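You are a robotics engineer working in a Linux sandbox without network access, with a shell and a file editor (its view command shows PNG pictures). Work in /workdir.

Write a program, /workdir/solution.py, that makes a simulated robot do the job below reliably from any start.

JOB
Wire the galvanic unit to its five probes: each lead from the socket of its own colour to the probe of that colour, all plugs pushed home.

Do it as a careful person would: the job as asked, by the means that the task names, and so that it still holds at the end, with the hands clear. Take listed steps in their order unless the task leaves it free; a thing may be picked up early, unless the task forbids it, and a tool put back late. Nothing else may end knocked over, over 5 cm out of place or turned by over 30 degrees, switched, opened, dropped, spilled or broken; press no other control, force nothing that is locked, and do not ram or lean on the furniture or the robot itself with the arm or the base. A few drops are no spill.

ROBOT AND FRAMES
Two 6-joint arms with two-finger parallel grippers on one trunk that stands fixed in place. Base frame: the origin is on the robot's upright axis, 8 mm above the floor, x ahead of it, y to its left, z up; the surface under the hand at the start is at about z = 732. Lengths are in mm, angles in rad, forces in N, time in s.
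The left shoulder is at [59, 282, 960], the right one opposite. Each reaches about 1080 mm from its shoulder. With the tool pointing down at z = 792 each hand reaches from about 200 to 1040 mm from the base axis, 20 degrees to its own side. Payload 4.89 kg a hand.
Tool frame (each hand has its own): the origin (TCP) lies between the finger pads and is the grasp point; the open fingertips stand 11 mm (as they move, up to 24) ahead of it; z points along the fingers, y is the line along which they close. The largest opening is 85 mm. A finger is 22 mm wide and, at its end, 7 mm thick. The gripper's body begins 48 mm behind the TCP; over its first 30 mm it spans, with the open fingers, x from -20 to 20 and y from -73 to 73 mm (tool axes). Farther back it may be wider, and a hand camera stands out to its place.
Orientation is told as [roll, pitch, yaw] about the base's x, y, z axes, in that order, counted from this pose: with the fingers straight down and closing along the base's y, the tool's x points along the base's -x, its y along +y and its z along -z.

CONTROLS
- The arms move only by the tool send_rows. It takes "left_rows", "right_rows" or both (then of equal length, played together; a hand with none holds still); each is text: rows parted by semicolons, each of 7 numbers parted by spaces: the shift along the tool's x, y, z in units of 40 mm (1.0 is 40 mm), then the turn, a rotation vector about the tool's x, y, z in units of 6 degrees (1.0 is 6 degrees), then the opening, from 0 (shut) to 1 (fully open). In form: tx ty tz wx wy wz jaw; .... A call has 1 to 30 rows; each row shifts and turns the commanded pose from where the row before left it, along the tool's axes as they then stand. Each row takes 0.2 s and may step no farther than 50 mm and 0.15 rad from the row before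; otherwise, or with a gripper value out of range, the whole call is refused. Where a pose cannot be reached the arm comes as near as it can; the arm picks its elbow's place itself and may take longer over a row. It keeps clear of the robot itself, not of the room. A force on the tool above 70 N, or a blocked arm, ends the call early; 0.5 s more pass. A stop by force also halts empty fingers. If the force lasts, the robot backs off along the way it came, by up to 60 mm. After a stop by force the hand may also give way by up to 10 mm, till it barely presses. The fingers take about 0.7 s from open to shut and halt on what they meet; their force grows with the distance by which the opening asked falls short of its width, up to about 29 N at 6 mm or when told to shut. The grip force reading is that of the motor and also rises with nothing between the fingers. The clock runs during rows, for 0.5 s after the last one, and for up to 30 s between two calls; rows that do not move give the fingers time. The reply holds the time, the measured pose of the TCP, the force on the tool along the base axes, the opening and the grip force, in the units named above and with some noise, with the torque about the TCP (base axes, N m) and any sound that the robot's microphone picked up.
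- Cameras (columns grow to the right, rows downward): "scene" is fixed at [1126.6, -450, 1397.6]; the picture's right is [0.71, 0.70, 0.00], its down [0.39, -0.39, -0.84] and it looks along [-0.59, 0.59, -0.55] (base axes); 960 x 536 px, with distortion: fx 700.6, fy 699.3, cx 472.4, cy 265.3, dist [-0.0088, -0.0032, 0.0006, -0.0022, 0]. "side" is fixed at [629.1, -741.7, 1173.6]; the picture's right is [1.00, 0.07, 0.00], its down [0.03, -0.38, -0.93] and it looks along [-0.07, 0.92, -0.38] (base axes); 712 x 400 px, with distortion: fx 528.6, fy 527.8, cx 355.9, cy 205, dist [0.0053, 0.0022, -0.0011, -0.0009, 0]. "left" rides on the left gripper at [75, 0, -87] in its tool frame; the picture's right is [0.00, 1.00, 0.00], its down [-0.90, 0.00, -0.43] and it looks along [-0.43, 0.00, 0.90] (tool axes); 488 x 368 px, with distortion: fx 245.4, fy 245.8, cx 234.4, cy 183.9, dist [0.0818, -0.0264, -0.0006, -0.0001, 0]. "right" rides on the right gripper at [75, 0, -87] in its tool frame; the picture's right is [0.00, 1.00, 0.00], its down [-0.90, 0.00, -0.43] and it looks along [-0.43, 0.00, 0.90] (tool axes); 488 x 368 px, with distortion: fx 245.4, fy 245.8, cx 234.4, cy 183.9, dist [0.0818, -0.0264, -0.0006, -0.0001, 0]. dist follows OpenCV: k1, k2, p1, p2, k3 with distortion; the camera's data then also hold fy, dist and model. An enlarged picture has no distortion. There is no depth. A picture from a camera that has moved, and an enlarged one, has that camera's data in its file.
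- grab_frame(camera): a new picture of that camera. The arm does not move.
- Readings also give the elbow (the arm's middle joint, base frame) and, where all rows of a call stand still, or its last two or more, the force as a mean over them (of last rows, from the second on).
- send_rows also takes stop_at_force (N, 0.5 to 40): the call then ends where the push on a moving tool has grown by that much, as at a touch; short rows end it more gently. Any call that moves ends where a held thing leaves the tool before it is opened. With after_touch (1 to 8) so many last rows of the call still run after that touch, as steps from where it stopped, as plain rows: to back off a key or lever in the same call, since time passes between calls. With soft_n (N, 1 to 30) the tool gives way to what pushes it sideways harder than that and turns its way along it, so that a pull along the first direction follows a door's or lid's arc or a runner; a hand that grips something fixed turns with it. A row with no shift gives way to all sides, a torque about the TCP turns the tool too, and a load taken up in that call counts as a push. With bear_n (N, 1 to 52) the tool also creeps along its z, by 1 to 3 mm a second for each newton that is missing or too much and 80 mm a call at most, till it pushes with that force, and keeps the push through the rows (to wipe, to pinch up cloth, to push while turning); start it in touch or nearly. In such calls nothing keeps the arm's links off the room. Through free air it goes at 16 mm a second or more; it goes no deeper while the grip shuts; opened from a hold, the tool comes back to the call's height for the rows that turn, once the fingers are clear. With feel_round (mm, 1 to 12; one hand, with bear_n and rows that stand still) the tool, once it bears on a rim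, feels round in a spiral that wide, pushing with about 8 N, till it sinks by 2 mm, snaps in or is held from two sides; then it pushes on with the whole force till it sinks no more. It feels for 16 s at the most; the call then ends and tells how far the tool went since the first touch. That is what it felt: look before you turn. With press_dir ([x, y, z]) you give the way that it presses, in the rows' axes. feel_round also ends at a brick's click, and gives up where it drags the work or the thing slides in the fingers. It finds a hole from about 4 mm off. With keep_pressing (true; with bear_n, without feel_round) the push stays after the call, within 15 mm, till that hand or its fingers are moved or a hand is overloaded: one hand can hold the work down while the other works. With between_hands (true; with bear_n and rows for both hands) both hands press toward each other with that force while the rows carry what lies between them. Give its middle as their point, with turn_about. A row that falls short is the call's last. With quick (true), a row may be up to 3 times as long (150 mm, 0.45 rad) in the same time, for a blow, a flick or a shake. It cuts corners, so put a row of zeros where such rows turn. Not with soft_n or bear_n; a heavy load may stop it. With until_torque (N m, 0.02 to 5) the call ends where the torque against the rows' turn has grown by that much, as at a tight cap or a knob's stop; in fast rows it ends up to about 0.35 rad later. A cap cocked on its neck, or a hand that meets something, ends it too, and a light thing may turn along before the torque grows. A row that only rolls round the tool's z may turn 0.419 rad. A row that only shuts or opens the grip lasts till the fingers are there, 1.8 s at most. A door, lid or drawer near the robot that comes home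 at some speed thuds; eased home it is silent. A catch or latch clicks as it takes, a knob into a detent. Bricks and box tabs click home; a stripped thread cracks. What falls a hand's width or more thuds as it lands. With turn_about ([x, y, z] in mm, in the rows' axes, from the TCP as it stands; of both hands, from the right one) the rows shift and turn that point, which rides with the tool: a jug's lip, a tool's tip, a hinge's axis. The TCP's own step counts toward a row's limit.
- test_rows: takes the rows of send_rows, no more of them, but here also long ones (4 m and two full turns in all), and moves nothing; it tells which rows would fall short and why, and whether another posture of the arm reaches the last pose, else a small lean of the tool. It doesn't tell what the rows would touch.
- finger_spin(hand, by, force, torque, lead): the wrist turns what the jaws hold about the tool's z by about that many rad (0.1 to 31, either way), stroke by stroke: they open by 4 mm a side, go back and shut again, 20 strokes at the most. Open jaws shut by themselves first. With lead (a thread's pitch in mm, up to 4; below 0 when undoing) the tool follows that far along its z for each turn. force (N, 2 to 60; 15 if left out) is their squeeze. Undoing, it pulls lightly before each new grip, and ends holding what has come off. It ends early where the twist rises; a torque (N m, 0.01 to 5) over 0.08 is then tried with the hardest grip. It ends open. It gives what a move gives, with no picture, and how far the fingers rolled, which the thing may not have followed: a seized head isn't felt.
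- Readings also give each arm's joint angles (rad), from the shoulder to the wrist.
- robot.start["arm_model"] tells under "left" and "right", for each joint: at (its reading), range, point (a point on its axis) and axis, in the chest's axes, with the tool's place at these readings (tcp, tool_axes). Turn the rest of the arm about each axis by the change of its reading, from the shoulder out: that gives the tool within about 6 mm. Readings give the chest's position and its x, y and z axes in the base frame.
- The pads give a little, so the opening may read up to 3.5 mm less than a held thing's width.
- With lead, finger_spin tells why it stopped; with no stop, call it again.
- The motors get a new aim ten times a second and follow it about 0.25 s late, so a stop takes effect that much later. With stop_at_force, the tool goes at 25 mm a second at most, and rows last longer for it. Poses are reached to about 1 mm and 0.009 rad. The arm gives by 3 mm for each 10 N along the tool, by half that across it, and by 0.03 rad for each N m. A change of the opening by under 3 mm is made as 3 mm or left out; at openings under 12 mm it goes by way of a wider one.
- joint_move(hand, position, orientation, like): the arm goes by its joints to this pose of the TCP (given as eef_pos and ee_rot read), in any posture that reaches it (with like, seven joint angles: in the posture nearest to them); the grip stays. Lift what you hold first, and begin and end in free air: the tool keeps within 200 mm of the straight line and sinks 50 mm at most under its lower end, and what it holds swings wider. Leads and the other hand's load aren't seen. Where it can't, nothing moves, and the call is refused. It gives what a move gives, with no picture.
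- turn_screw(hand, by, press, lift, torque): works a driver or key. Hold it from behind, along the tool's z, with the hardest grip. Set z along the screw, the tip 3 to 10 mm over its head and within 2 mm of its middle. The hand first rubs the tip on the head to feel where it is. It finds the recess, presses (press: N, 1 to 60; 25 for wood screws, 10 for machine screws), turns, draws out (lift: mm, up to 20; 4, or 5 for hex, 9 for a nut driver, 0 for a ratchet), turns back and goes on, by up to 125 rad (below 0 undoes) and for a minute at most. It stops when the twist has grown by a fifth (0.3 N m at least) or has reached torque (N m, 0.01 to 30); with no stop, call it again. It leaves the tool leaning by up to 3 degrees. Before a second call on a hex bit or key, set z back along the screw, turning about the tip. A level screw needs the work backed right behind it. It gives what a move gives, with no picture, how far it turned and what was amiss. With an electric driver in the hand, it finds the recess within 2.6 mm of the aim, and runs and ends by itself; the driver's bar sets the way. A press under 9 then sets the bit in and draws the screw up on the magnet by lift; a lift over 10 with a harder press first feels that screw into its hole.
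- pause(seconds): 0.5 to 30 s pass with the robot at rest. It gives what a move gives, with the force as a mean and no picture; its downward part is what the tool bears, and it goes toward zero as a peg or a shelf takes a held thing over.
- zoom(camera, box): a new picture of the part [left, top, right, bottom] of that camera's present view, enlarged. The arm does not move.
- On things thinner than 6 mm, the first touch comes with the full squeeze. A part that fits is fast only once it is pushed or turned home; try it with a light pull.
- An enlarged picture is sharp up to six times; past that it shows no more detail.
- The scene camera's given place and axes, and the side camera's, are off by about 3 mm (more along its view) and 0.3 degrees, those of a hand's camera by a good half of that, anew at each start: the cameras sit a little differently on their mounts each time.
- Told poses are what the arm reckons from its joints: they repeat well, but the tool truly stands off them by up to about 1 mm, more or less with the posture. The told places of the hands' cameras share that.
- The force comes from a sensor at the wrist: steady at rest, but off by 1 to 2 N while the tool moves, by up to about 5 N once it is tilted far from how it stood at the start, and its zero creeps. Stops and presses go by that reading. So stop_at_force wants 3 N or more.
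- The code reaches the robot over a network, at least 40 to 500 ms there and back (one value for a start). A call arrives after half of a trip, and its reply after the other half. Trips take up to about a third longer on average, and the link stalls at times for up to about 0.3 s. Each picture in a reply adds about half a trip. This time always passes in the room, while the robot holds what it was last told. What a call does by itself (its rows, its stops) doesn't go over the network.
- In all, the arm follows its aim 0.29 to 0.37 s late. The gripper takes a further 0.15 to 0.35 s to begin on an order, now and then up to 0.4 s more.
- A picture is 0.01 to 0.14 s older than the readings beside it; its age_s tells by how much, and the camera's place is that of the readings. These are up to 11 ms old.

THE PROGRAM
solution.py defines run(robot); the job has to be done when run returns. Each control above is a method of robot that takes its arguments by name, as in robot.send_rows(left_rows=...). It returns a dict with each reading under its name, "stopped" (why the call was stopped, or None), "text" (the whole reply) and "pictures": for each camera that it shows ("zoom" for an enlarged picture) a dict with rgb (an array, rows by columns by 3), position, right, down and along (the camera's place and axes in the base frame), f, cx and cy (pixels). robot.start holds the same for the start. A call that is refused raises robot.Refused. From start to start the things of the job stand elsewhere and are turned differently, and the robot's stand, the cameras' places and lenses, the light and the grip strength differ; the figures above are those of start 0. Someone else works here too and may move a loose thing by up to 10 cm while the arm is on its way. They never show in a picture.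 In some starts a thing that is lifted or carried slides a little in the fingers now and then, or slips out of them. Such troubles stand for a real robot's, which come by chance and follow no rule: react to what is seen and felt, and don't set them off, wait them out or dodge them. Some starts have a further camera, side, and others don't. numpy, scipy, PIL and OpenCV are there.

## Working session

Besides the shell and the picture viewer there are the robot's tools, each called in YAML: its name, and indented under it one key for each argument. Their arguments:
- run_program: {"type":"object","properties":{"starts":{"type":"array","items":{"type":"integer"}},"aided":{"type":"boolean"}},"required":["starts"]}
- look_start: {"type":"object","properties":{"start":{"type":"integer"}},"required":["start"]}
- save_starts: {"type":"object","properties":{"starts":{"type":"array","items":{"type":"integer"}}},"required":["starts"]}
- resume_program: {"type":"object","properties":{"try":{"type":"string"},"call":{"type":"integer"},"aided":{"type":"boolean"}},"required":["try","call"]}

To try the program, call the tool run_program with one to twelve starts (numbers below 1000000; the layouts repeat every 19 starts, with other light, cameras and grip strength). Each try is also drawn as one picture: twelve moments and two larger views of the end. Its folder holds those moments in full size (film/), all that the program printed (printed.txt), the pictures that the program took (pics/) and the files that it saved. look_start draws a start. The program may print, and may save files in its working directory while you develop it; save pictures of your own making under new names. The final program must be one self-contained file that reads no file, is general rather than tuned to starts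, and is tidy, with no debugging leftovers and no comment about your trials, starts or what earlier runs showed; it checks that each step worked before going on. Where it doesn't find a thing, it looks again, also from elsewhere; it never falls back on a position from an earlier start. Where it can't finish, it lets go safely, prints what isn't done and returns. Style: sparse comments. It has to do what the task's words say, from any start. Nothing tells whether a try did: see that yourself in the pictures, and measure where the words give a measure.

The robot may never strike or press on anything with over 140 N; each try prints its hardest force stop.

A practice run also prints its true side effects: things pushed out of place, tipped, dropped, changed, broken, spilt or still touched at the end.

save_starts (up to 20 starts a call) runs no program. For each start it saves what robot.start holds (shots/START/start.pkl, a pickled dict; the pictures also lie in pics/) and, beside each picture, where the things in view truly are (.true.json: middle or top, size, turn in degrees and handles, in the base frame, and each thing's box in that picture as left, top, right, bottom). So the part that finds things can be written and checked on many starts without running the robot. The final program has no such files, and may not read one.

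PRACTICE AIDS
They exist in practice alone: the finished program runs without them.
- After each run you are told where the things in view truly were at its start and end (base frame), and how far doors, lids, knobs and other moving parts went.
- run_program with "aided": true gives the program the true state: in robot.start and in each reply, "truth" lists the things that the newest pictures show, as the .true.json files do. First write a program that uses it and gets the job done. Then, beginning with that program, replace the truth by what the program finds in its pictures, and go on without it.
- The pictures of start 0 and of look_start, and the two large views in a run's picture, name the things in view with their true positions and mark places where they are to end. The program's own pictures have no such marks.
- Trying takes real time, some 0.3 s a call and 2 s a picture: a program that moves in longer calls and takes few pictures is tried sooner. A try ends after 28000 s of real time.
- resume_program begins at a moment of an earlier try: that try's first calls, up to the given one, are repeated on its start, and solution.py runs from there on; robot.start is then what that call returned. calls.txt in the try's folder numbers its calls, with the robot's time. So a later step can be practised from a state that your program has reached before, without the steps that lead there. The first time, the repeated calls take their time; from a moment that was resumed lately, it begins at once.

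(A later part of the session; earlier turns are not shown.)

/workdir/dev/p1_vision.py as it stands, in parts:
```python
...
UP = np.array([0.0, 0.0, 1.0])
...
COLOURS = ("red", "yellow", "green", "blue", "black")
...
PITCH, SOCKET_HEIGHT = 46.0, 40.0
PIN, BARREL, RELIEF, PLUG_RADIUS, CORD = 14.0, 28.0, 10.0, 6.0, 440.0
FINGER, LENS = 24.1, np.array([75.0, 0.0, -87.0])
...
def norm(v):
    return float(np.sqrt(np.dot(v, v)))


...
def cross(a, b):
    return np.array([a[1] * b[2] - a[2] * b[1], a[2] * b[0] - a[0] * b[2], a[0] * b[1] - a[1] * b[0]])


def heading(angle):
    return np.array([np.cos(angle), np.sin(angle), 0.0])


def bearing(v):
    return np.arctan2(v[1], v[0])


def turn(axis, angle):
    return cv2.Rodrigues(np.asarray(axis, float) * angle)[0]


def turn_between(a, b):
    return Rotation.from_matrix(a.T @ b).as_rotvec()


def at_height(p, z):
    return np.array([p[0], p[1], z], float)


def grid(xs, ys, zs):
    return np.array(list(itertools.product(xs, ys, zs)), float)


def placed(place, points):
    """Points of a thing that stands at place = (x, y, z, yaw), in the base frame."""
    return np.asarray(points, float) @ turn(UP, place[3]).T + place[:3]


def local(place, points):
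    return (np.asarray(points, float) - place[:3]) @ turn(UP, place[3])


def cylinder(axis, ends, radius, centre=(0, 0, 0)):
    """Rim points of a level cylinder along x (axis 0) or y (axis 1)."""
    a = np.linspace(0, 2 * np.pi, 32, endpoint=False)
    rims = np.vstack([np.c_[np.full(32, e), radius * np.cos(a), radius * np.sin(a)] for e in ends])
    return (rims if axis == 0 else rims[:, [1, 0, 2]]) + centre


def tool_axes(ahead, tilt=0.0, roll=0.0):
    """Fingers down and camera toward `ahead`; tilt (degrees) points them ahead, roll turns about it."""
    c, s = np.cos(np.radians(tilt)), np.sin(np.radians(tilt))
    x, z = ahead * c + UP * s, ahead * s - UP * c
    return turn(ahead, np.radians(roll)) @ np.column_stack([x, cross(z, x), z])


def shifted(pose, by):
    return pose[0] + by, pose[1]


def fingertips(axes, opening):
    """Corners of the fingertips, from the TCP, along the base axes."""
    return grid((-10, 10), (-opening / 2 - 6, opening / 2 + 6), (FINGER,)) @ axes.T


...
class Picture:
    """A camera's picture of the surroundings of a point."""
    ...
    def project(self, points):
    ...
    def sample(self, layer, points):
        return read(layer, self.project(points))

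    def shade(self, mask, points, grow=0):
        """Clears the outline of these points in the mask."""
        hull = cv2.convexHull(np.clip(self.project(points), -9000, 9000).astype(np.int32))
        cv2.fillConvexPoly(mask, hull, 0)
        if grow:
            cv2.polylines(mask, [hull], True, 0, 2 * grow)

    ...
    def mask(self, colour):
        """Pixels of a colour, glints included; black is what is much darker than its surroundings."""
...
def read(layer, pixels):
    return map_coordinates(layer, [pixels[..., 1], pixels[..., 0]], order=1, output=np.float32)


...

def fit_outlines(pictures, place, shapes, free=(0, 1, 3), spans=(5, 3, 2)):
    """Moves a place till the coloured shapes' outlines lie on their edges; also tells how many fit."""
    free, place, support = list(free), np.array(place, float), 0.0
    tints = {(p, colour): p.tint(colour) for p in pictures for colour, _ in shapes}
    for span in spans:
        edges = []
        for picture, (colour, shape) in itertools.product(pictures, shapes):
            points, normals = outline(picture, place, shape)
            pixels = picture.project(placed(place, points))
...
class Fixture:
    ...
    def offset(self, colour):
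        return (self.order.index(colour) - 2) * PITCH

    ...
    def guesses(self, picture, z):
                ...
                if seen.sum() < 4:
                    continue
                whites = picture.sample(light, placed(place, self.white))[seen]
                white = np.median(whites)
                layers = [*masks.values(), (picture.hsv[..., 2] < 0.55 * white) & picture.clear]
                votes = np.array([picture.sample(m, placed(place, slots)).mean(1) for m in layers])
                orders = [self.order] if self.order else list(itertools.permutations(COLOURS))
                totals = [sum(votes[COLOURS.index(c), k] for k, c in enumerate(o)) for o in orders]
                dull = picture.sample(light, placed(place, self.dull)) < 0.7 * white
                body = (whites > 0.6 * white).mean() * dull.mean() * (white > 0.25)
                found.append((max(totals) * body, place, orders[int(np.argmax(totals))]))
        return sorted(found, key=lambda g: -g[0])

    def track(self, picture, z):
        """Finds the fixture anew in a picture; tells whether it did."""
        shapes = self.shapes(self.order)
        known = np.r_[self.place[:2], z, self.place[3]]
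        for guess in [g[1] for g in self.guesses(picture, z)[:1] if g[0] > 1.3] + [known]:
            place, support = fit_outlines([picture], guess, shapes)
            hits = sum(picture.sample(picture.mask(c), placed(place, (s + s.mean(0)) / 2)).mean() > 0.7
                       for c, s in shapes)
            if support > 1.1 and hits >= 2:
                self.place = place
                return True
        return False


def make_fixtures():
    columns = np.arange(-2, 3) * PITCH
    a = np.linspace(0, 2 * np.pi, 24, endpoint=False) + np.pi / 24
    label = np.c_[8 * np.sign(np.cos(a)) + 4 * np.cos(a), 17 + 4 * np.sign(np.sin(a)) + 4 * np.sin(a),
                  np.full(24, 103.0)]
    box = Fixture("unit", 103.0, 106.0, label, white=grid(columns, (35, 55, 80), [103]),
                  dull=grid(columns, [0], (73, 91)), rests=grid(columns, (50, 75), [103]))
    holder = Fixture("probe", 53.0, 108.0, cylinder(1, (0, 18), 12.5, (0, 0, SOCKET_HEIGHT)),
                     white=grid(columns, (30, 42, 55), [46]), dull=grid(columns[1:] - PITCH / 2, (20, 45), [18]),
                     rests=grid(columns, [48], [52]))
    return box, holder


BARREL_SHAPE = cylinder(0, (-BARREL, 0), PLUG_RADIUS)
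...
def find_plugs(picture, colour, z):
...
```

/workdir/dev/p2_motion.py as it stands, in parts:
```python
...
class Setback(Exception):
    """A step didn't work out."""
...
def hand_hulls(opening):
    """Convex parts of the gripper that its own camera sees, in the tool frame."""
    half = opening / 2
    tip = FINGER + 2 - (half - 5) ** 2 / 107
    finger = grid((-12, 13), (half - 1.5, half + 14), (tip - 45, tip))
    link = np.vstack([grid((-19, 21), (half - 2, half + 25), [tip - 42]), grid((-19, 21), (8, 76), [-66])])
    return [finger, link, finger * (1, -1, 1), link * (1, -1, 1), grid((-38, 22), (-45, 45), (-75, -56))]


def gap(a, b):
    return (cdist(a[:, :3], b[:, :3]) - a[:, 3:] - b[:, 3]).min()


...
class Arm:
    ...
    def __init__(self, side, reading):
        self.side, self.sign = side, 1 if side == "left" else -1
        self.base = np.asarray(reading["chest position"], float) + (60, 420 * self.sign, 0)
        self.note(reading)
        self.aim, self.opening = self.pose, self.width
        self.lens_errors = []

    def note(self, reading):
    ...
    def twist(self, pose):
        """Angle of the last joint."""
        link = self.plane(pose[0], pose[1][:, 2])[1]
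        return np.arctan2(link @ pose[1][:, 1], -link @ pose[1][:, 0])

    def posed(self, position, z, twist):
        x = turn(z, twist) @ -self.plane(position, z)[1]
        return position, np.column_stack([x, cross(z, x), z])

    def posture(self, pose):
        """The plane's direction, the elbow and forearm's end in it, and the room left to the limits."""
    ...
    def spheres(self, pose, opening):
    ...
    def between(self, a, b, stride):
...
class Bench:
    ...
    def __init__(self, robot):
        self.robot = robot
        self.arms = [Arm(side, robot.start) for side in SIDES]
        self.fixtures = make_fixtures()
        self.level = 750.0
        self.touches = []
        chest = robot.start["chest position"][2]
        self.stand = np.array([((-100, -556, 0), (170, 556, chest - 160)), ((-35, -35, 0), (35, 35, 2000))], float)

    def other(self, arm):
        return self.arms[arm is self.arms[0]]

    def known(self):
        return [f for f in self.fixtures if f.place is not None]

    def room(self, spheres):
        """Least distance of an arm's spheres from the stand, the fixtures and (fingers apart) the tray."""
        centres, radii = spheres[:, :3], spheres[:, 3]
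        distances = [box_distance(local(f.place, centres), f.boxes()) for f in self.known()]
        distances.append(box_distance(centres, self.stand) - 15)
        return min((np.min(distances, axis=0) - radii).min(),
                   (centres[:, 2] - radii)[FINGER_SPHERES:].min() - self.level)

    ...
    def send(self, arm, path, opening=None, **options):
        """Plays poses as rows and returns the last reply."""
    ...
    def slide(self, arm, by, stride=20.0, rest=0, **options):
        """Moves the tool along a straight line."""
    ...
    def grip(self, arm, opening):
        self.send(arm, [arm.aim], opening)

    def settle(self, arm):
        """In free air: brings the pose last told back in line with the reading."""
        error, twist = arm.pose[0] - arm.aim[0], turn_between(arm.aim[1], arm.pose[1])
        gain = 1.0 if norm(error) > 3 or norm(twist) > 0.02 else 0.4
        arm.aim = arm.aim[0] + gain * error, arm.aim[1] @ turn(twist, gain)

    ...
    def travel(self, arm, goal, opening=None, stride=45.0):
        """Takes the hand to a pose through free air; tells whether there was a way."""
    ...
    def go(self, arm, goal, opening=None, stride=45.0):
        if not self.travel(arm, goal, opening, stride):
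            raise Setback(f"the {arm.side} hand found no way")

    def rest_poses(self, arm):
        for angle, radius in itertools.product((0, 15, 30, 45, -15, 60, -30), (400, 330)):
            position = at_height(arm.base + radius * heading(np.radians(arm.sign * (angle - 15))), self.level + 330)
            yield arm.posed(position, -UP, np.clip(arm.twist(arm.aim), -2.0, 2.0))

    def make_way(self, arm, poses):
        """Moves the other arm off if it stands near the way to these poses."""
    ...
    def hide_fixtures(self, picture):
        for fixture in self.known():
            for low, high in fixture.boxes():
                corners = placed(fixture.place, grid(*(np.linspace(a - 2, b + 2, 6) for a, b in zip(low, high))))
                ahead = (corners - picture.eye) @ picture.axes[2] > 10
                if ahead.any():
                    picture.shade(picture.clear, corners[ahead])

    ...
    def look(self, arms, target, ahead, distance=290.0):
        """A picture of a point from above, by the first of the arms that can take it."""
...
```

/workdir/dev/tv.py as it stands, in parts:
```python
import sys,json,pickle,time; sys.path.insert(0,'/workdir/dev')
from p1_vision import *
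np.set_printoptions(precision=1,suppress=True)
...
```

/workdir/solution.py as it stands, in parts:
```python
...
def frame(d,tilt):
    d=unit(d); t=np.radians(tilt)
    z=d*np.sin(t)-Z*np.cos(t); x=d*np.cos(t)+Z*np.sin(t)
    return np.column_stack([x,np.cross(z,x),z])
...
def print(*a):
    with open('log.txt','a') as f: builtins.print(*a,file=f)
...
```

```bash
cd /workdir && python3 - <<'EOF'
s=open('dev/p1_vision.py').read()
s=s.replace('''                dull = picture.sample(light, placed(place, self.dull)) < 0.7 * white
                body = (whites > 0.6 * white).mean() * dull.mean() * (white > 0.25)
''','''                body = (whites > 0.6 * white).mean() * (white > 0.25)
                if self.dull is not None:
                    body *= (picture.sample(light, placed(place, self.dull)) < 0.7 * white).mean()
''')
s=s.replace('''white=grid(columns, (35, 55, 80), [103]),
                  dull=grid(columns, [0], (73, 91)), rests''','''white=grid(np.arange(-4, 5) * PITCH / 2, (35, 55, 80), [103]),
                  dull=None, rests''')
a=s.index('    def track('); b=s.index('def make_fixtures')
s=s[:a]+'''    def track(self, picture, z):
        """Finds the fixture in a picture and returns the tray's level as seen there, or None."""
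        least = 1.5 if self.order else 4.2
        trials = [(place, order) for score, place, order in self.guesses(picture, z)[:1] if score > least]
        if self.place is not None:
            trials.append((self.place, self.order))
        for guess, order in trials:
            shapes = self.shapes(order)
            place, support = fit_outlines([picture], guess, shapes, free=(0, 1, 2, 3))
            hits = sum(picture.sample(picture.mask(c), placed(place, (s + s.mean(0)) / 2)).mean() > 0.7
                       for c, s in shapes)
            D.fixture(self, picture, place, shapes, support, hits)  # dbg
            if support > 1.1 and hits >= 2 and abs(place[2] - z) < (8 if self.order else 40):
                self.place, self.order = np.r_[place[:2], z, place[3]], order
                return place[2]
        return None


'''+s[b:]
open('dev/p1_vision.py','w').write(s)
s=open('dev/p2_motion.py').read()
s=s.replace("tip = FINGER + 2 - (half - 5) ** 2 / 107","tip = FINGER + 0.5 - (half - 5) ** 2 / 107").replace("grid((-12, 13), (half - 1.5","grid((-12, 11.5), (half - 1.5")
s=s.replace("        self.lens_errors = []\n","        self.lens_errors, self.touches = [], []\n").replace("        self.touches = []\n        chest","        chest")
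open('dev/p2_motion.py','w').write(s)
EOF
cat > dev/p3_task.py <<'EOF'


# --------------------------------------------------------------------- job

OPEN, GRIP_BACK, STANDOFF, HOVER = 23.0, 22.0, 5.0, 45.0
Grasp = namedtuple("Grasp", "pose tilt")
# A held plug: its barrel's front in the tool frame, as it is and as first seen, and where it lay.
Hold = namedtuple("Hold", "arm colour tilt front seen origin")


def over(pose, rise=55.0):
    """The pose drawn back along the fingers till it is that much higher."""
    return shifted(pose, pose[1][:, 2] * rise / pose[1][2, 2])


def stations(home, inward):
    """Above the socket, in line before it, and home."""
    ready = shifted(home, -(PIN + STANDOFF) * inward)
    return [shifted(ready, HOVER * UP), ready, home]


def signed(values):
    return sorted({s * v for v in values for s in (1, -1)}, key=abs)


def clutter(cords, place, colour, ends, aside, own=9.5):
    """Area of other cords in a strip along a plug or cord that lies at this place."""
    area = 0
    for name, points in cords.items():
        x, y, _ = np.abs(local(place, points) - (np.mean(ends), 0, 0)).T
        area += 4 * np.sum((x < np.ptp(ends) / 2) & (y < aside) & (y > (own if name in (colour, "black") else -1)))
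    return area


def crowding(cords, place, colour, margin=0.0):
    return (clutter(cords, place, colour, (-GRIP_BACK - 12 - margin, 12 + margin - GRIP_BACK), OPEN / 2 + 7 + margin)
            + clutter(cords, place, colour, (-10, PIN + margin), 13 + margin))


class Wiring(Bench):
    def __init__(self, robot):
        super().__init__(robot)
        self.hold = self.presser = None
        self.cords = {}
        self.awkward = set()

    # Finding things

    def set_level(self, level):
        self.level = level
        for fixture in self.known():
            fixture.place[2] = level

    def by_distance(self, point):
        return sorted(self.arms, key=lambda arm: norm(arm.base - point))

    def room_pictures(self):
        focus = np.array([650.0, 0, self.level])
        for camera in ("scene", "side"):
            if camera in self.robot.start["pictures"]:
                picture = Picture(self.robot.grab_frame(camera=camera)["pictures"][camera], focus)
                self.hide_fixtures(picture)
                yield picture

    def locate(self, fixture):
        """Seeks a fixture with the room's cameras, then all over the table, and measures it from close by."""
        before, fixture.place = fixture.place, None
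        guesses = [g for picture in self.room_pictures() for g in fixture.guesses(picture, self.level)[:1]]
        places = [g[1] for g in sorted(guesses, key=lambda g: -g[0]) if g[0] > 2.4]
        places += [np.r_[placed(f.place, (x, 0, 0)), f.place[3]] for f in self.known() for x in (-280, 280)]
        places += [np.r_[p, np.pi] for p in grid((500, 750), (0, 280, -280, 540, -540), [self.level])]
        for place in places:
            target = at_height(place, self.level + fixture.top)
            picture = self.look(self.by_distance(target), target, heading(place[3] + np.pi / 2), 250)
            level = picture and fixture.track(picture, self.level)
            if level:
                self.set_level(self.level if any(arm.touches for arm in self.arms) else level)
                return
        fixture.place = before
        raise Setback(f"the {fixture.name} sockets were not found")

    def outer(self, fixture):
        """Sign of the fixture's end that points away from the other one."""
        return -np.sign(sum(local(fixture.place, f.place[:3])[0] for f in self.fixtures))

    def overview(self, arms, target, ahead):
        picture = self.look(arms, target, ahead)
        if picture:
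            for fixture in self.fixtures:
                fixture.track(picture, self.level)
            self.hide_fixtures(picture)
            span = np.arange(-260, 261, 2.0)
            ground = at_height(target, self.level + 3) + grid(span, span, [0])
            self.cords = {c: ground[picture.sample(picture.mask(c), ground) > 0.5] for c in COLOURS}
        return picture

    def search_points(self, colour, fixture):
        yield placed(fixture.place, (55 * self.outer(fixture), -120, 0))
        around = np.vstack([placed(f.place, grid((-160, 0, 160), (-60, -230), [0])) for f in self.fixtures])
        for picture in self.room_pictures():
            for plug in find_plugs(picture, colour, self.level):
                if plug.score > 1.2 and cdist([plug.place[:3]], around).min() < 200:
                    yield plug.place[:3]
        yield from sorted(around, key=lambda p: norm(p - fixture.place[:3]))

    def find(self, arm, colour, fixture):
        """The loose plug of this colour that lies nearest to the fixture."""
        ahead = heading(fixture.place[3]) * self.outer(fixture)
        for target in self.search_points(colour, fixture):
            picture = self.overview([arm, self.other(arm)], target, ahead)
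            plugs = [p for p in (find_plugs(picture, colour, self.level) if picture else ())
                     if p.score > 1.05 and norm(p.place[:3] - target) < 240]
            D.plugs("overview", picture, plugs, colour)  # dbg
            if plugs:
                return min(plugs, key=lambda p: norm(p.place[:3] - fixture.place[:3]) - 600 * min(p.score, 1.35))
        raise Setback(f"no loose {colour} plug was found")

    def lead_order(self):
        """The leads that lie nearest to the sockets first, so that none is drawn over a waiting one."""
        box = self.fixtures[0]
        target = placed(box.place, (0, -120, 0))
        self.overview(self.by_distance(target), target, heading(box.place[3]) * self.outer(box))

        def distance(colour):
            x, y, _ = local(box.place, self.cords.get(colour, np.zeros((0, 3)))).T
            near = (np.abs(x) < 125) & (y < -15) & (y > -215)
            return np.median(-y[near]) if near.any() else np.inf

        return sorted(COLOURS, key=distance)

    # Planning

    def grasp_at(self, point, yaw, tilt, roll):
        """The grasp of a point with the fingertips down on the tray."""
        axes = tool_axes(heading(yaw), tilt, roll)
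        height = self.level - fingertips(axes, OPEN)[:, 2].min()
        return Grasp(over((point, axes), height - point[2]), tilt)

    def can_grasp(self, arm, grasp, reach):
        return self.fits(arm, [over(grasp.pose), grasp.pose], OPEN, room=4, reach=reach)

    def home_pose(self, arm, fixture, colour, front, tilt, roll):
        axes = tool_axes(fixture.inward, tilt, roll)
        level = np.median(arm.touches) if arm.touches else self.level
        return at_height(fixture.socket(colour), level + SOCKET_HEIGHT) - axes @ front, axes

    def seating_roll(self, arm, fixture, colour, front, tilt, reach):
        for roll in signed(range(0, 31, 5)):
            home = self.home_pose(arm, fixture, colour, front, tilt, roll)
            if self.fits(arm, stations(home, fixture.inward), OPEN, room=1, reach=reach):
                return roll
        return None

    def direct_grasp(self, arm, plug, fixture, reach=7.0):
        """A grasp of the barrel with which this arm can also push the plug home."""
        point = placed(plug.place, (-GRIP_BACK, 0, 0))
        options = itertools.product((5, 0, 10, 15), signed((0, 3, 6, 9)))
        for tilt, roll in sorted(options, key=lambda o: abs(o[0] - 4) + 2 * abs(o[1])):
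            grasp = self.grasp_at(point, plug.place[3], tilt, roll)
            front = (plug.place[:3] - grasp.pose[0]) @ grasp.pose[1]
            if (tilt + 1.7 * abs(roll) <= 21 and self.can_grasp(arm, grasp, reach)
                    and self.seating_roll(arm, fixture, plug.colour, front, tilt, reach + 2) is not None):
                return grasp
        return None

    def far_grasps(self, arm, plug, reach=7.0):
        """Slanting grasps that are good enough to bring a plug nearer."""
        point = placed(plug.place, (-BARREL / 2, 0, 0))
        options = itertools.product((0, 180), signed((0, 10, 20)), range(-30, 51, 10), signed((0, 6, 12)))
        for flip, yaw, tilt, roll in sorted(options, key=lambda o: np.abs(o) @ (0.1, 3, 1, 3.5)):
            grasp = self.grasp_at(point, plug.place[3] + np.radians(flip + yaw), tilt, roll)
            if self.can_grasp(arm, grasp, reach):
                yield grasp

    def press_poses(self, arm, fixture, colour, beside):
        """Poses that set the shut fingertips on the fixture clear of the other arm, the firmest first."""
        options = [(rest, lean, way, spin) for rest in fixture.rests for lean in (0, 20, 35, 50, 60)
                   for way in (range(0, 360, 30) if lean else [0]) for spin in range(4)]
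        options.sort(key=lambda o: abs(o[0][0] - fixture.offset(colour)) + 0.5 * o[0][1] + 0.02 * o[1] ** 2)
        for needed, (rest, lean, way, spin) in itertools.product((40, 22), options):
            axes = tool_axes(heading(fixture.place[3] + np.radians(way)), lean) @ turn(UP, spin * np.pi / 2)
            tips = fingertips(axes, 0)
            pose = placed(fixture.place, rest) - tips[tips[:, 2] < tips[:, 2].min() + 0.1].mean(0), axes
            poses = [pose, shifted(pose, 40 * UP)]
            if (abs(arm.twist(pose)) < 2.4 and self.fits(arm, poses, 0, room=-4)
                    and min(gap(arm.spheres(p, 0), beside) for p in poses) > needed):
                yield pose

    def worker(self, fixture, colour):
        """The arm that can plug this socket while the other holds the fixture."""
        socket, front = fixture.socket(colour), np.array([GRIP_BACK, 0, FINGER - PLUG_RADIUS])
        for arm in self.by_distance(placed(fixture.place, (90 * self.outer(fixture), -120, 0))):
            roll = self.seating_roll(arm, fixture, colour, front, 0, 10)
            if roll is not None:
                home = self.home_pose(arm, fixture, colour, front, 0, roll)
                beside = np.vstack([arm.spheres(p, OPEN) for p in stations(home, fixture.inward)])
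                if next(self.press_poses(self.other(arm), fixture, colour, beside), None):
                    return arm
        return self.by_distance(socket)[0]

    # Picking up and laying down

    def touch_down(self, arm, pose):
        """Lowers the fingertips onto the tray and returns the level felt."""
        doubt = 4.0 if arm.touches else 12.0
        self.settle(arm)
        self.send(arm, arm.between(arm.aim, over(pose, 14 + doubt), 25))
        path = arm.between(arm.aim, shifted(pose, doubt * UP), 5)
        path += [shifted(pose, z * UP) for z in np.arange(doubt - 1, -doubt - 3, -1.0)]
        if not self.send(arm, path, stop_at_force=4)["stopped"]:
            raise Setback("the fingers did not meet the tray")
        arm.aim = at_height(pose[0], arm.pose[0][2]), pose[1]
        return arm.pose[0][2] + fingertips(pose[1], OPEN)[:, 2].min()

    def pinch(self, arm, pose):
        """Shuts the fingers just off the tray; returns the tray's level there."""
        level = self.touch_down(arm, pose)
        D.log("touch", arm.side, level, "level", self.level)  # dbg
        if level > self.level + (2.8 if arm.touches else 7):
            raise Setback("something lies under the fingers")
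        arm.touches.append(level)
        self.set_level(np.median(self.arms[0].touches + self.arms[1].touches))
        self.slide(arm, 0.7 * UP)
        self.grip(arm, 0)
        return level

    def sight(self, arm, plug, plan):
        """Hovers over a plug till a close look confirms its place; returns it with its grasp."""
        grasp = plan(plug, 7.0)
        for _ in range(3):
            if grasp is None:
                break
            self.make_way(arm, [over(grasp.pose), grasp.pose])
            self.go(arm, over(grasp.pose), OPEN)
            picture = self.picture(arm, plug.place[:3], reach=75)
            self.hide_fixtures(picture)
            plugs = [p for p in find_plugs(picture, plug.colour, self.level) if p.score > 1.05]
            D.plugs("hover", picture, plugs, plug.colour)  # dbg
            if not plugs:
                break
            plug, grasp = plugs[0], plan(plugs[0], 1.0)
            if (grasp and norm(over(grasp.pose)[0] - arm.aim[0]) < 14
                    and norm(turn_between(grasp.pose[1], arm.aim[1])) < 0.22):
                return plug, grasp
        raise Setback(f"the {plug.colour} plug is not where it was seen")

    def gauge(self, arm, colour, front, tilt):
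        """Where the hand's camera sees the held barrel's front, in the tool frame."""
        position, axes = arm.pose
        pin = axes @ (np.cos(np.radians(tilt)), 0, np.sin(np.radians(tilt)))
        guess = np.r_[position + axes @ front, bearing(pin)]
        picture = self.picture(arm, guess[:3], reach=24, corrected=False)
        picture.shade(picture.clear, grid((-30, 11), (-20, 20), (0, FINGER)) @ axes.T + position)
        fits = [fit_outlines([picture], guess + np.r_[pin * s, 0], [(colour, BARREL_SHAPE)], (0, 1, 2), (4, 2, 1))
                for s in (0, -4, 4)]
        place, support = max(fits, key=lambda fit: fit[1])
        D.held(picture, place, support, (place[:3] - position) @ axes - front)  # dbg
        if support < 0.15:
            raise Setback(f"the {colour} plug is not seen in the fingers")
        return (place[:3] - position) @ axes

    def pick(self, arm, plug, fixture):
        plug, grasp = self.sight(arm, plug, lambda p, reach: self.direct_grasp(arm, p, fixture, reach))
        self.awkward.add(plug.colour)
        level = self.pinch(arm, grasp.pose)
        if not 10.0 < arm.width < 13.2:
            raise Setback(f"the {plug.colour} plug was not gripped cleanly")
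        self.awkward.discard(plug.colour)
        position, axes = arm.pose
        front, across = at_height(plug.place, level + PLUG_RADIUS) - position, heading(plug.place[3] + np.pi / 2)
        front = (front - across * (front @ axes[:, 1]) / (across @ axes[:, 1])) @ axes
        seen = self.gauge(arm, plug.colour, front, grasp.tilt)
        front[0] = seen[0] - (front[2] - seen[2]) * (LENS[0] - seen[0]) / (seen[2] - LENS[2])
        arm.lens_errors.append((front - seen) * (0, 1, 0))
        self.hold = Hold(arm, plug.colour, grasp.tilt, front, seen, arm.aim)
        D.log("hold", plug.colour, "tilt", grasp.tilt, "front", front, "seen", seen)  # dbg
        self.slide(arm, over(arm.aim, 70)[0] - arm.aim[0])
        self.check_grip(arm)

    def check_grip(self, arm):
        if arm.width < 9:
            self.hold = None
            raise Setback("the plug slipped out of the fingers")

    def lay_down(self, arm, pose):
        self.make_way(arm, [over(pose), pose])
        self.go(arm, over(pose), stride=30)
        self.send(arm, arm.between(arm.aim, over(pose, 22), 20))
        self.send(arm, arm.between(arm.aim, shifted(pose, 1.5 * UP), 3), stop_at_force=6)
        self.let_go(arm)

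    def let_go(self, arm):
        self.hold = None
        self.grip(arm, OPEN)
        self.slide(arm, over(arm.aim)[0] - arm.aim[0])

    def staging_pose(self, arm, worker, plug, grasp, fixture):
        """Where `arm` is to lay the plug down, so that `worker` can take it and push it home."""
        anchors = [f.socket(plug.colour, BARREL + RELIEF) for f in self.fixtures if plug.colour in f.filled]
        cords = {c: points for c, points in self.cords.items() if c != plug.colour}
        spots = placed(fixture.place, grid(range(-150, 151, 15), range(-200, -74, 5), [PLUG_RADIUS]))
        options = [(spot, np.radians(angle)) for spot in spots for angle in signed((0, 30, 60, 90, 135, 180))]
        options.sort(key=lambda o: norm(o[0] - plug.place[:3]) + 150 * abs(o[1]))
        for margin, (spot, angle) in itertools.product((6, 1), options):
            place = np.r_[spot, plug.place[3] + angle]
            pose = spot + turn(UP, angle) @ (grasp.pose[0] - plug.place[:3]), turn(UP, angle) @ grasp.pose[1]
            upright = self.grasp_at(placed(place, (-GRIP_BACK, 0, 0)), place[3], 0, 0)
            if (all(norm(placed(place, (-BARREL - RELIEF, 0, 0)) - a) < CORD - 35 for a in anchors)
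                    and self.can_grasp(worker, upright, 14) and crowding(cords, place, plug.colour, margin) < 20
                    and self.can_grasp(arm, Grasp(pose, grasp.tilt), 4)):
                return pose
        raise Setback(f"there is no free place for the {plug.colour} plug")

    def fetch(self, worker, plug, fixture):
        """Brings a plug that lies too far off, or the wrong way round, to a handier place."""
        for arm in (worker, self.other(worker)):
            if next(self.far_grasps(arm, plug), None):
                plug, grasp = self.sight(arm, plug, lambda p, reach: next(self.far_grasps(arm, p, reach), None))
                goal = self.staging_pose(arm, worker, plug, grasp, fixture)
                D.log("fetch", arm.side, "tilt", grasp.tilt, "by", goal[0] - grasp.pose[0])  # dbg
                self.touch_down(arm, grasp.pose)
                self.slide(arm, 0.7 * UP)
                self.grip(arm, 0)
                self.slide(arm, over(arm.aim)[0] - arm.aim[0])
                self.check_grip(arm)
                self.lay_down(arm, goal)
                return True
        return False

    # Plugging in

    def hold_down(self, arm, fixture, colour, beside):
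        for pose in itertools.islice(self.press_poses(arm, fixture, colour, beside), 6):
            if self.travel(arm, shifted(pose, 25 * UP), 0):
                self.presser = arm
                self.slide(arm, -15 * UP)
                if not self.slide(arm, -20 * UP, stride=2, stop_at_force=6)["stopped"]:
                    raise Setback(f"the hand did not meet the {fixture.name}")
                D.log("press", arm.side, local(fixture.place, pose[0]), "z", pose[1][:, 2] @ turn(UP, fixture.place[3]), "met", arm.pose[0][2] - pose[0][2])  # dbg
                self.send(arm, [arm.aim] * 8, bear_n=42, press_dir=[float(v) for v in -UP @ pose[1]],
                          keep_pressing=True)
                return

    def stop_holding_down(self):
        arm, self.presser = self.presser, None
        if arm:
            self.slide(arm, 48 * UP, stride=10, rest=1)

    def resight(self, arm, fixture, colour):
        if fixture.track(self.picture(arm, at_height(fixture.socket(colour), self.level + fixture.top)), self.level):
            return
        self.stop_holding_down()
        self.lay_down(arm, self.hold.origin)
        self.locate(fixture)
        raise Setback(f"the {fixture.name} sockets were not where they had been seen")

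    def line_up(self, fixture):
        """Brings the plug over its socket, with the fixture held down; returns the pose that seats it."""
        arm, colour, tilt, front, seen, _ = self.hold
        for _ in range(4):
            roll = self.seating_roll(arm, fixture, colour, front, tilt, 4)
            if roll is None:
                break
            way = stations(self.home_pose(arm, fixture, colour, front, tilt, roll), fixture.inward)

            def still_there():
                self.check_grip(arm)
                self.resight(arm, fixture, colour)
                home = self.home_pose(arm, fixture, colour, front, tilt, roll)
                return norm(home[0] - way[2][0]) < 9 and norm(turn_between(home[1], way[2][1])) < 0.06

            self.stop_holding_down()
            self.make_way(arm, way)
            self.go(arm, way[0], stride=30)
            if not still_there():
                continue
            self.hold_down(self.other(arm), fixture, colour, np.vstack([arm.spheres(p, OPEN) for p in way]))
            if still_there():
                slid = self.gauge(arm, colour, seen, tilt) - seen
                D.log("line up", colour, fixture.name, "roll", roll, "slid", slid)  # dbg
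                if norm(slid) > 2.5:
                    raise Setback(f"the {colour} plug slid in the fingers")
                return self.home_pose(arm, fixture, colour, front, tilt, roll)
        raise Setback(f"the {colour} plug could not be brought to its socket")

    def push_home(self, arm, home, inward):
        """Pushes the lined-up plug in till it snaps, eases off and lets go; tells whether it did."""
        hover, ready, _ = stations(home, inward)
        self.settle(arm)
        self.send(arm, arm.between(arm.aim, ready, 20) + [ready] * 3)
        unloaded, astray = arm.force, ready[0] - arm.pose[0]

        def depth():
            return PIN + (arm.pose[0] - home[0]) @ inward

        def push():
            return (unloaded - arm.force) @ inward

        D.zero(arm, home, inward)  # dbg
        path = [shifted(ready, 0.6 * astray + s * inward) for s in np.arange(2, STANDOFF + 10, 1.5)]
        heard = self.send(arm, path + path[-1:] * 3, stop_at_force=18)["text"]
        if depth() < 4:
            D.log("MISS")  # dbg
            heard += self.send(arm, [arm.aim] * 5, bear_n=12, feel_round=4,
                               press_dir=[float(v) for v in inward @ arm.aim[1]])["text"]
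        for _ in range(14):
            if "heard: snap" in heard or not 4 <= depth() < PIN + 8 or push() > 46:
                break
            heard += self.slide(arm, 2 * inward, stride=1.1, rest=3)["text"]
        seated = "heard: snap" in heard
        if seated:
            for _ in range(3):
                if push() > 6:
                    self.slide(arm, -inward * (push() - 3) / 3.4, stride=2, rest=3)
            self.hold = None
            self.grip(arm, OPEN)
            self.slide(arm, 50 * UP - 15 * inward, stride=15)
        else:
            self.slide(arm, inward * ((ready[0] - arm.aim[0]) @ inward - 4), stride=3, rest=1)
            self.slide(arm, hover[0] - arm.pose[0])
        D.zero(None, None, None)  # dbg
        return seated

    def connect(self, colour, fixture):
        arm = self.worker(fixture, colour)
        D.log("=====", colour, fixture.name, arm.side)  # dbg
        plug = self.find(arm, colour, fixture)
        D.log("crowding", crowding(self.cords, plug.place, colour), "at", local(fixture.place, plug.place[:3]), np.degrees(plug.place[3] - fixture.place[3]) % 360)  # dbg
        if not self.direct_grasp(arm, plug, fixture):
            if not self.fetch(arm, plug, fixture):
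                raise Setback(f"the {colour} plug is out of reach")
            return
        self.pick(arm, plug, fixture)
        home = self.line_up(fixture)
        if not self.push_home(arm, home, fixture.inward):
            raise Setback(f"the {colour} plug did not go home")
        fixture.filled.add(colour)
        self.stop_holding_down()

    def free_hands(self):
        """Lets go of everything and lifts both hands off the work."""
        self.stop_holding_down()
        if self.hold and self.hold.arm.width > 3:
            try:
                self.lay_down(self.hold.arm, self.hold.origin)
            except Setback as trouble:
                print(trouble)
        self.hold = None
        for arm in self.arms:
            if arm.opening < OPEN:
                self.grip(arm, OPEN)
            if arm.pose[0][2] < self.level + 70:
                self.slide(arm, over(arm.aim)[0] - arm.aim[0], rest=1)

    def wire(self):
        for fixture in reversed(self.fixtures):
            self.locate(fixture)
        for colour, fixture in itertools.product(self.lead_order(), self.fixtures):
            for _ in range(4):
                if colour in fixture.filled:
                    break
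                try:
                    self.connect(colour, fixture)
                except Setback as trouble:
                    print(trouble)
                    D.trouble(self, trouble)  # dbg
                    self.free_hands()
            if D.enough(self): return  # dbg

    def withdraw(self):
        self.free_hands()
        for arm in sorted(self.arms, key=lambda a: -a.pose[0][2]):
            any(self.travel(arm, pose) for pose in itertools.islice(self.rest_poses(arm), 4))


def run(robot):
    D.start(robot)  # dbg
    job = Wiring(robot)
    for step in (job.wire, job.withdraw):
        try:
            step()
        except (Setback, robot.Refused) as trouble:
            print(trouble)
    missing = [f"{c} plug at the {f.name}" for f in job.fixtures for c in COLOURS if c not in f.filled]
    print("Not done: " + ", ".join(missing) if missing else "All ten plugs are home.")
EOF
cat > dev/dbg.py <<'EOF'


class D:
    LIMIT = 99
    n, clock, z, truth, troubles = 0, 0.0, None, {}, 0

    @staticmethod
    def start(robot):
        np.set_printoptions(precision=1, suppress=True, linewidth=200, floatmode="fixed")
        D.note(robot.start)

    @staticmethod
    def note(reply):
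        D.clock = reply.get("clock", D.clock)

    @staticmethod
    def log(*a):
        with open("log.txt", "a") as f:
            print("%6.1f" % D.clock, *[("%.2f" % x if isinstance(x, (float, np.floating)) else x) for x in a], file=f)

    @staticmethod
    def enough(job):
        return sum(len(f.filled) for f in job.fixtures) >= D.LIMIT or D.troubles > 9

    @staticmethod
    def trouble(job, t):
        D.troubles += 1
        D.log("TROUBLE", t)
        p = job.robot.grab_frame(camera="scene")["pictures"]["scene"]
        D.n += 1
        cv2.imwrite("d%03d_trouble.jpg" % D.n, np.asarray(p["rgb"], np.uint8)[..., ::-1])

    @staticmethod
    def zero(arm, home, inward):
        D.z = arm and (arm.force.copy(), home, np.array([cross(inward, UP), inward, UP]))

    @staticmethod
    def sent(bench, arm, part, reply, options):
        D.note(reply)
        extra = [l for l in reply["text"].split("\n") if not l.startswith(("left_", "right_", "clock", "chest", "right joints", "left joints"))]
        extra = [l[:230] for l in extra if "changed by as much as was asked" not in l]
        if D.z:
            f0, home, M = D.z
            D.log("  . cmd %.1f" % ((part[-1][0] - home[0]) @ M[1] + PIN), "at", M @ (arm.pose[0] - home[0]) + (0, PIN, 0), "F", M @ (arm.force - f0), "w", arm.width, "STOP" if reply["stopped"] else "", *extra)
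        else:
            D.log("  - " + arm.side[0], len(part), part[-1][0], "err", arm.pose[0] - part[-1][0], "F", arm.force, "w", arm.width, "STOP" if reply["stopped"] else "")
            if extra:
                D.log("TEXT", arm.side, *extra)

    @staticmethod
    def save(name, picture, outlines, mask=None):
        im = (picture.rgb[..., ::-1] * 255).astype(np.uint8).copy()
        im = cv2.resize(im, None, fx=2, fy=2)
        for m, col in ((picture.clear, (255, 255, 0)), (mask, (0, 128, 255))):
            if m is not None:
                cs, _ = cv2.findContours(cv2.resize(m, None, fx=2, fy=2, interpolation=0), cv2.RETR_LIST, cv2.CHAIN_APPROX_NONE)
                cv2.drawContours(im, cs, -1, col, 1)
        for pts in outlines:
            hull = cv2.convexHull(np.clip((picture.project(pts) * 2 + 0.5) * 16, -1e6, 1e6).astype(np.int32))
            cv2.polylines(im, [hull], True, (255, 0, 255), 1, cv2.LINE_AA, 4)
        D.n += 1
        cv2.imwrite("d%03d_%s.jpg" % (D.n, name), im)
        return "d%03d" % D.n

    @staticmethod
    def fixture(f, picture, place, shapes, support, hits):
        if support > 0.5:
            n = D.save(f.name, picture, [placed(place, s) for _, s in shapes])
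            D.log(n, "fix", f.name, place[:3], np.degrees(place[3]), "sup", support, hits, "moved", None if f.place is None else local(f.place, place[:3]), "eye", local(place, picture.eye))

    @staticmethod
    def plugs(name, picture, plugs, colour):
        if picture:
            n = D.save(name, picture, [placed(p.place, s) for p in plugs for s in (BARREL_SHAPE, cylinder(0, (0, 14), 2))], picture.mask(colour))
            D.log(n, name, *[x for p in plugs for x in (p.place[:3], np.degrees(p.place[3]), "s", float(p.score))])

    @staticmethod
    def held(picture, place, support, off):
        n = D.save("held", picture, [placed(place, s) for s in (BARREL_SHAPE, cylinder(0, (0, 14), 2))])
        D.log(n, "held sup", support, "off", off)
EOF
cat > dev/build.py <<'EOF'
import sys,re
final='final' in sys.argv
parts=[open(f'/workdir/dev/{n}.py').read() for n in ('p1_vision','p2_motion','p3_task')]
s=''.join(parts)
if final:
    s=''.join(l for l in s.splitlines(True) if not l.rstrip().endswith('# dbg'))
else:
    d=open('/workdir/dev/dbg.py').read()
    for a in sys.argv[1:]:
        if a.isdigit(): d=d.replace('LIMIT = 99','LIMIT = '+a)
        elif a.endswith('.py'): d+='\n\n'+open(a).read()
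    s+=d
open('/workdir/solution.py','w').write(s)
compile(s,'solution.py','exec'); print(len(s.splitlines()),'lines')
EOF
python3 dev/build.py 2 && cat > /tmp/a.py <<'EOF'
import sys,pickle,time; sys.path.insert(0,'/workdir')
from solution import *
class R: pass
r=R(); r.start=pickle.load(open('/workdir/shots/0/start.pkl','rb'))
j=Wiring(r)
for a in j.arms:
    o,e,n,sp=a.posture(a.pose); print(a.base+e,sp,a.twist(a.pose), r.start[a.side+'_elbow'])
    t=time.time()
    for i in range(100): j.room(a.spheres(a.pose,20))
    print(time.time()-t); print(a.posed(a.pose[0],a.pose[1][:,2],a.twist(a.pose)))
EOF
python3 /tmp/a.py
```

```text
1254 lines
[  99.01943041  419.69358583 1383.29573197] 79.21774783890054 -0.005276463622565814 [99.0, 413.1, 1383.1]
0.01846456527709961
(array([ 590.2,  283.1, 1132.1]), array([[-1.00000000e+00, -4.83573117e-19,  0.00000000e+00],
       [-4.83573117e-19,  1.00000000e+00,  0.00000000e+00],
       [ 0.00000000e+00,  0.00000000e+00, -1.00000000e+00]]))
[  39.24085928 -422.32086681 1384.59177572] 65.10906912976186 0.10708918814538798 [38.9, -414.9, 1385.0]
0.01809978485107422
(array([ 507.6, -237.2, 1071.2]), array([[-1.00000000e+00, -2.02748075e-18,  0.00000000e+00],
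       [-2.02748075e-18,  1.00000000e+00,  0.00000000e+00],
       [ 0.00000000e+00,  0.00000000e+00, -1.00000000e+00]]))
```

run_program:
  starts: [0]

```text
start 0: the program ran to its end; ended at 239 s after 141 calls; force stops 0; side effects: none; picture: runs/007_start0/film.png
truly, at the start (base frame, mm): yellow lead middle [799.0, -3.0, 746.0]; yellow plug middle [624.0, -173.0, 749.0], turned -47.0 degrees; yellow plug middle [976.0, 166.0, 749.0], turned 134.0 degrees; black lead middle [719.0, -35.0, 746.0]; black plug middle [544.0, -205.0, 749.0], turned 157.0 degrees; black plug middle [896.0, 133.0, 749.0], turned -53.0 degrees; red lead middle [754.0, 44.0, 746.0]; red plug middle [580.0, -126.0, 749.0], turned 135.0 degrees; red plug middle [931.0, 212.0, 749.0], turned -47.0 degrees; blue lead middle [673.0, 13.0, 746.0]; blue plug middle [498.0, -157.0, 749.0], turned -47.0 degrees; blue plug middle [849.0, 182.0, 749.0], turned 134.0 degrees; green lead middle [708.0, 92.0, 746.0]; green plug middle [533.0, -78.0, 749.0], turned 157.0 degrees; green plug middle [885.0, 260.0, 749.0], turned -53.0 degrees; probe holder middle [708.0, 251.0, 770.0], turned 44.0 degrees
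truly, at the end (base frame, mm): yellow lead middle [817.0, -25.0, 742.0]; yellow plug middle [635.0, -180.0, 750.0], turned 113.0 degrees; yellow plug middle [976.0, 159.0, 750.0], turned -42.0 degrees; black lead middle [745.0, -76.0, 745.0]; black plug middle [551.0, -212.0, 750.0], turned 113.0 degrees; black plug middle [891.0, 114.0, 750.0], turned -31.0 degrees; red lead middle [755.0, 43.0, 746.0]; red plug middle [579.0, -126.0, 750.0], turned 143.0 degrees; red plug middle [931.0, 213.0, 750.0], turned -63.0 degrees; blue lead middle [673.0, 13.0, 746.0]; blue plug middle [498.0, -157.0, 750.0], turned -115.0 degrees; blue plug middle [850.0, 181.0, 750.0], turned 165.0 degrees; green lead middle [697.0, -18.0, 760.0]; green plug middle [537.0, -5.0, 783.0], turned -138.0 degrees; green plug middle [688.0, 139.0, 783.0], turned -135.0 degrees; galvanic unit middle [493.0, 42.0, 795.0], turned 44.0 degrees
the green plug slid in the fingers
Not done: red plug at the unit, yellow plug at the unit, blue plug at the unit, black plug at the unit, red plug at the probe, yellow plug at the probe, blue plug at the probe, black plug at the probe
```

```bash
cd /workdir; grep -v '  - ' runs/007_start0/log.txt | cut -c1-200
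```

```text
   4.4 d001 fix probe [748.2 210.4 742.2] 43.75 sup 2.39 5 moved None eye [ -9.7   1.8 311.5]
   9.6 d002 fix unit [532.3   2.2 743.1] 43.77 sup 4.30 4 moved None eye [ -6.5  17.4 353.3]
  17.2 d003 fix unit [528.2   3.3 740.6] 43.93 sup 3.66 3 moved [-2.2  3.6 -2.4] eye [ -10.1 -122.9  292.5]
  17.2 ===== green unit right
  20.6 d004 fix unit [527.4   5.3 737.6] 43.88 sup 2.64 3 moved [ 0.8  2.0 -5.4] eye [ -68.6 -122.5  295.0]
  20.6 d005 overview [523.8 -86.9 749.1] 223.56 s 1.50
  20.6 crowding 0 at [-66.5 -64.0   6.0] 179.68
  23.6 d006 hover [524.6 -85.1 749.1] 223.08 s 1.50
  30.3 touch right 742.93 level 743.06
  33.1 d007 held sup 0.41 off [0.4 0.4 5.3]
  33.1 hold green tilt 5 front [25.1  0.0 23.9] seen [22.8  0.4 29.2]
  39.8 d008 fix unit [528.7   4.0 739.3] 43.95 sup 3.52 2 moved [ 0.0 -1.9 -3.6] eye [ -0.7  22.2 204.2]
  48.8 press left [ 94.3  48.7 127.7] z [-0.3  0.2 -0.9] met -0.03
  51.4 d009 fix unit [528.7   4.0 739.4] 43.95 sup 3.39 2 moved [ 0.0  0.0 -3.5] eye [ -1.3  22.8 204.7]
  51.4 d010 held sup 0.43 off [ 0.1 -0.0  0.3]
  51.4 line up green unit roll 0 slid [ 0.1 -0.0  0.3]
  59.2   . cmd 9.3 at [-0.0  8.0  0.2] F [-2.0 -4.1  0.9] w 11.60 
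  61.2   . cmd 11.3 at [0.1 9.5 0.2] F [-2.0 -5.5  0.8] w 11.60 
  63.2   . cmd 13.3 at [-0.1 10.4  0.6] F [-2.0 -8.6  0.8] w 11.60 
  65.3   . cmd 15.3 at [-0.0 11.4  0.5] F [ -2.6 -11.6   1.3] w 11.60 
  67.3   . cmd 17.3 at [-0.0 13.8  0.4] F [ -2.2 -11.4   1.1] w 11.60 
  69.3   . cmd 19.3 at [-0.0 15.7  0.4] F [ -1.5 -10.9   0.9] w 11.60  heard: snap
  71.3   . cmd 16.9 at [ 0.0 15.7  0.2] F [-1.2 -5.8  0.8] w 11.60 
  72.9   . cmd 16.9 at [ 0.6 17.1 -0.0] F [-0.1 -2.5  0.6] w 22.80 
  74.7   . cmd 1.9 at [-0.1  1.7 49.9] F [0.4 0.3 0.4] w 22.80 
  77.0 ===== green probe right
  86.6 d011 fix probe [745.9 212.2 735.8] 44.27 sup 1.68 2 moved [-0.5  2.9 -7.1] eye [  63.5 -123.0  240.5]
  86.6 d012 overview [880.4 254.0 748.9] 49.22 s 1.50
  86.6 crowding 0 at [125.5 -64.0   6.0] 4.95
  89.9 d013 hover [880.5 256.1 748.9] 52.57 s 1.50
  89.9 fetch right tilt 40 by [ -47.9 -175.8   -0.0]
 112.1 ===== green probe right
 115.7 d014 fix probe [745.7 212.2 735.5] 44.24 sup 1.62 2 moved [-0.1  0.1 -7.4] eye [  64.8 -119.8  239.3]
 115.7 d015 overview [828.6  80.1 748.9] 60.18 s 1.50
 115.7 crowding 0 at [ -32.8 -152.4    6.0] 15.94
 118.7 d016 hover [829.8  82.5 748.9] 61.02 s 1.50
 123.9 touch right 743.02 level 742.93
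 126.7 d017 held sup 0.36 off [-1.7 -0.1  5.1]
 126.7 hold green tilt 5 front [22.8 -0.0 22.0] seen [20.3 -0.1 27.1]
 132.8 d018 fix probe [747.4 210.8 736.5] 44.03 sup 1.71 4 moved [ 0.2 -2.2 -6.5] eye [-91.9  25.1 204.9]
 141.2 press left [-31.4  48.0  72.1] z [-0.8 -0.0 -0.6] met -0.66
 143.8 d019 fix probe [747.5 210.7 736.4] 44.06 sup 1.75 4 moved [ 0.1 -0.1 -6.6] eye [-92.9  25.6 205.8]
 143.8 d020 held sup 0.32 off [ 2.0  0.7 -1.3]
 143.8 line up green probe roll 0 slid [ 2.0  0.7 -1.3]
 143.8 TROUBLE the green plug slid in the fingers
 164.2 ===== green probe right
 167.6 d022 fix probe [745.7 212.0 735.7] 44.18 sup 1.62 2 moved [-0.4  2.2 -7.3] eye [  64.8 -122.0  239.9]
 167.6 d023 overview [829.0  82.2 749.0] 70.74 s 1.50
 167.6 crowding 0 at [ -30.8 -151.1    6.0] 26.56
 171.0 d024 hover [828.9  85.1 749.0] 70.71 s 1.50
 176.2 touch right 743.02 level 742.97
 179.0 d025 held sup 0.34 off [-1.4  0.3  4.8]
 179.0 hold green tilt 5 front [22.6 -0.0 22.0] seen [20.3  0.3 26.8]
 185.1 d026 fix probe [747.2 210.6 736.5] 44.02 sup 1.75 3 moved [ 0.1 -2.0 -6.6] eye [-92.4  25.2 205.6]
 193.2 press left [-31.4  48.0  72.1] z [-0.8 -0.0 -0.6] met -0.91
 195.8 d027 fix probe [747.6 210.6 736.4] 44.06 sup 1.80 4 moved [ 0.3 -0.4 -6.6] eye [-93.4  25.8 206.5]
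 195.8 d028 held sup 0.32 off [-0.6  0.1  0.7]
 195.8 line up green probe roll 0 slid [-0.6  0.1  0.7]
 203.8   . cmd 9.1 at [-0.2  7.7  0.1] F [-2.7 -2.2  0.3] w 12.00 
 205.8   . cmd 11.1 at [-0.3  8.9 -0.1] F [-4.0 -4.0  0.9] w 12.00 
 207.8   . cmd 13.1 at [-0.3  9.9  0.0] F [-3.9 -5.7  0.4] w 12.00 
 209.8   . cmd 15.1 at [-0.1 12.8 -0.1] F [-4.9 -4.5  1.1] w 12.00 
 211.9   . cmd 17.1 at [-0.2 13.8  0.0] F [-4.9 -7.8  0.7] w 12.00 
 213.9   . cmd 19.1 at [-0.3 14.5  0.3] F [ -4.9 -10.5   0.4] w 12.00 
 215.9   . cmd 21.1 at [-0.2 16.7  0.1] F [ -4.7 -10.7   0.1] w 12.00 
 217.9   . cmd 23.1 at [-0.2 18.8 -0.1] F [ -5.0 -10.6   0.5] w 12.00  heard: snap
 219.9   . cmd 20.8 at [-0.2 18.8 -0.2] F [-4.8 -6.9  0.4] w 12.00 
 221.7   . cmd 19.7 at [-0.1 18.8 -0.3] F [-4.8 -4.6  0.6] w 12.00 
 224.1   . cmd 19.7 at [ 0.1 19.2 -0.5] F [-1.1 -1.3  0.2] w 22.80 
 226.2   . cmd 4.7 at [ 0.7  4.7 50.6] F [-0.3 -0.3 -0.5] w 22.80 
```

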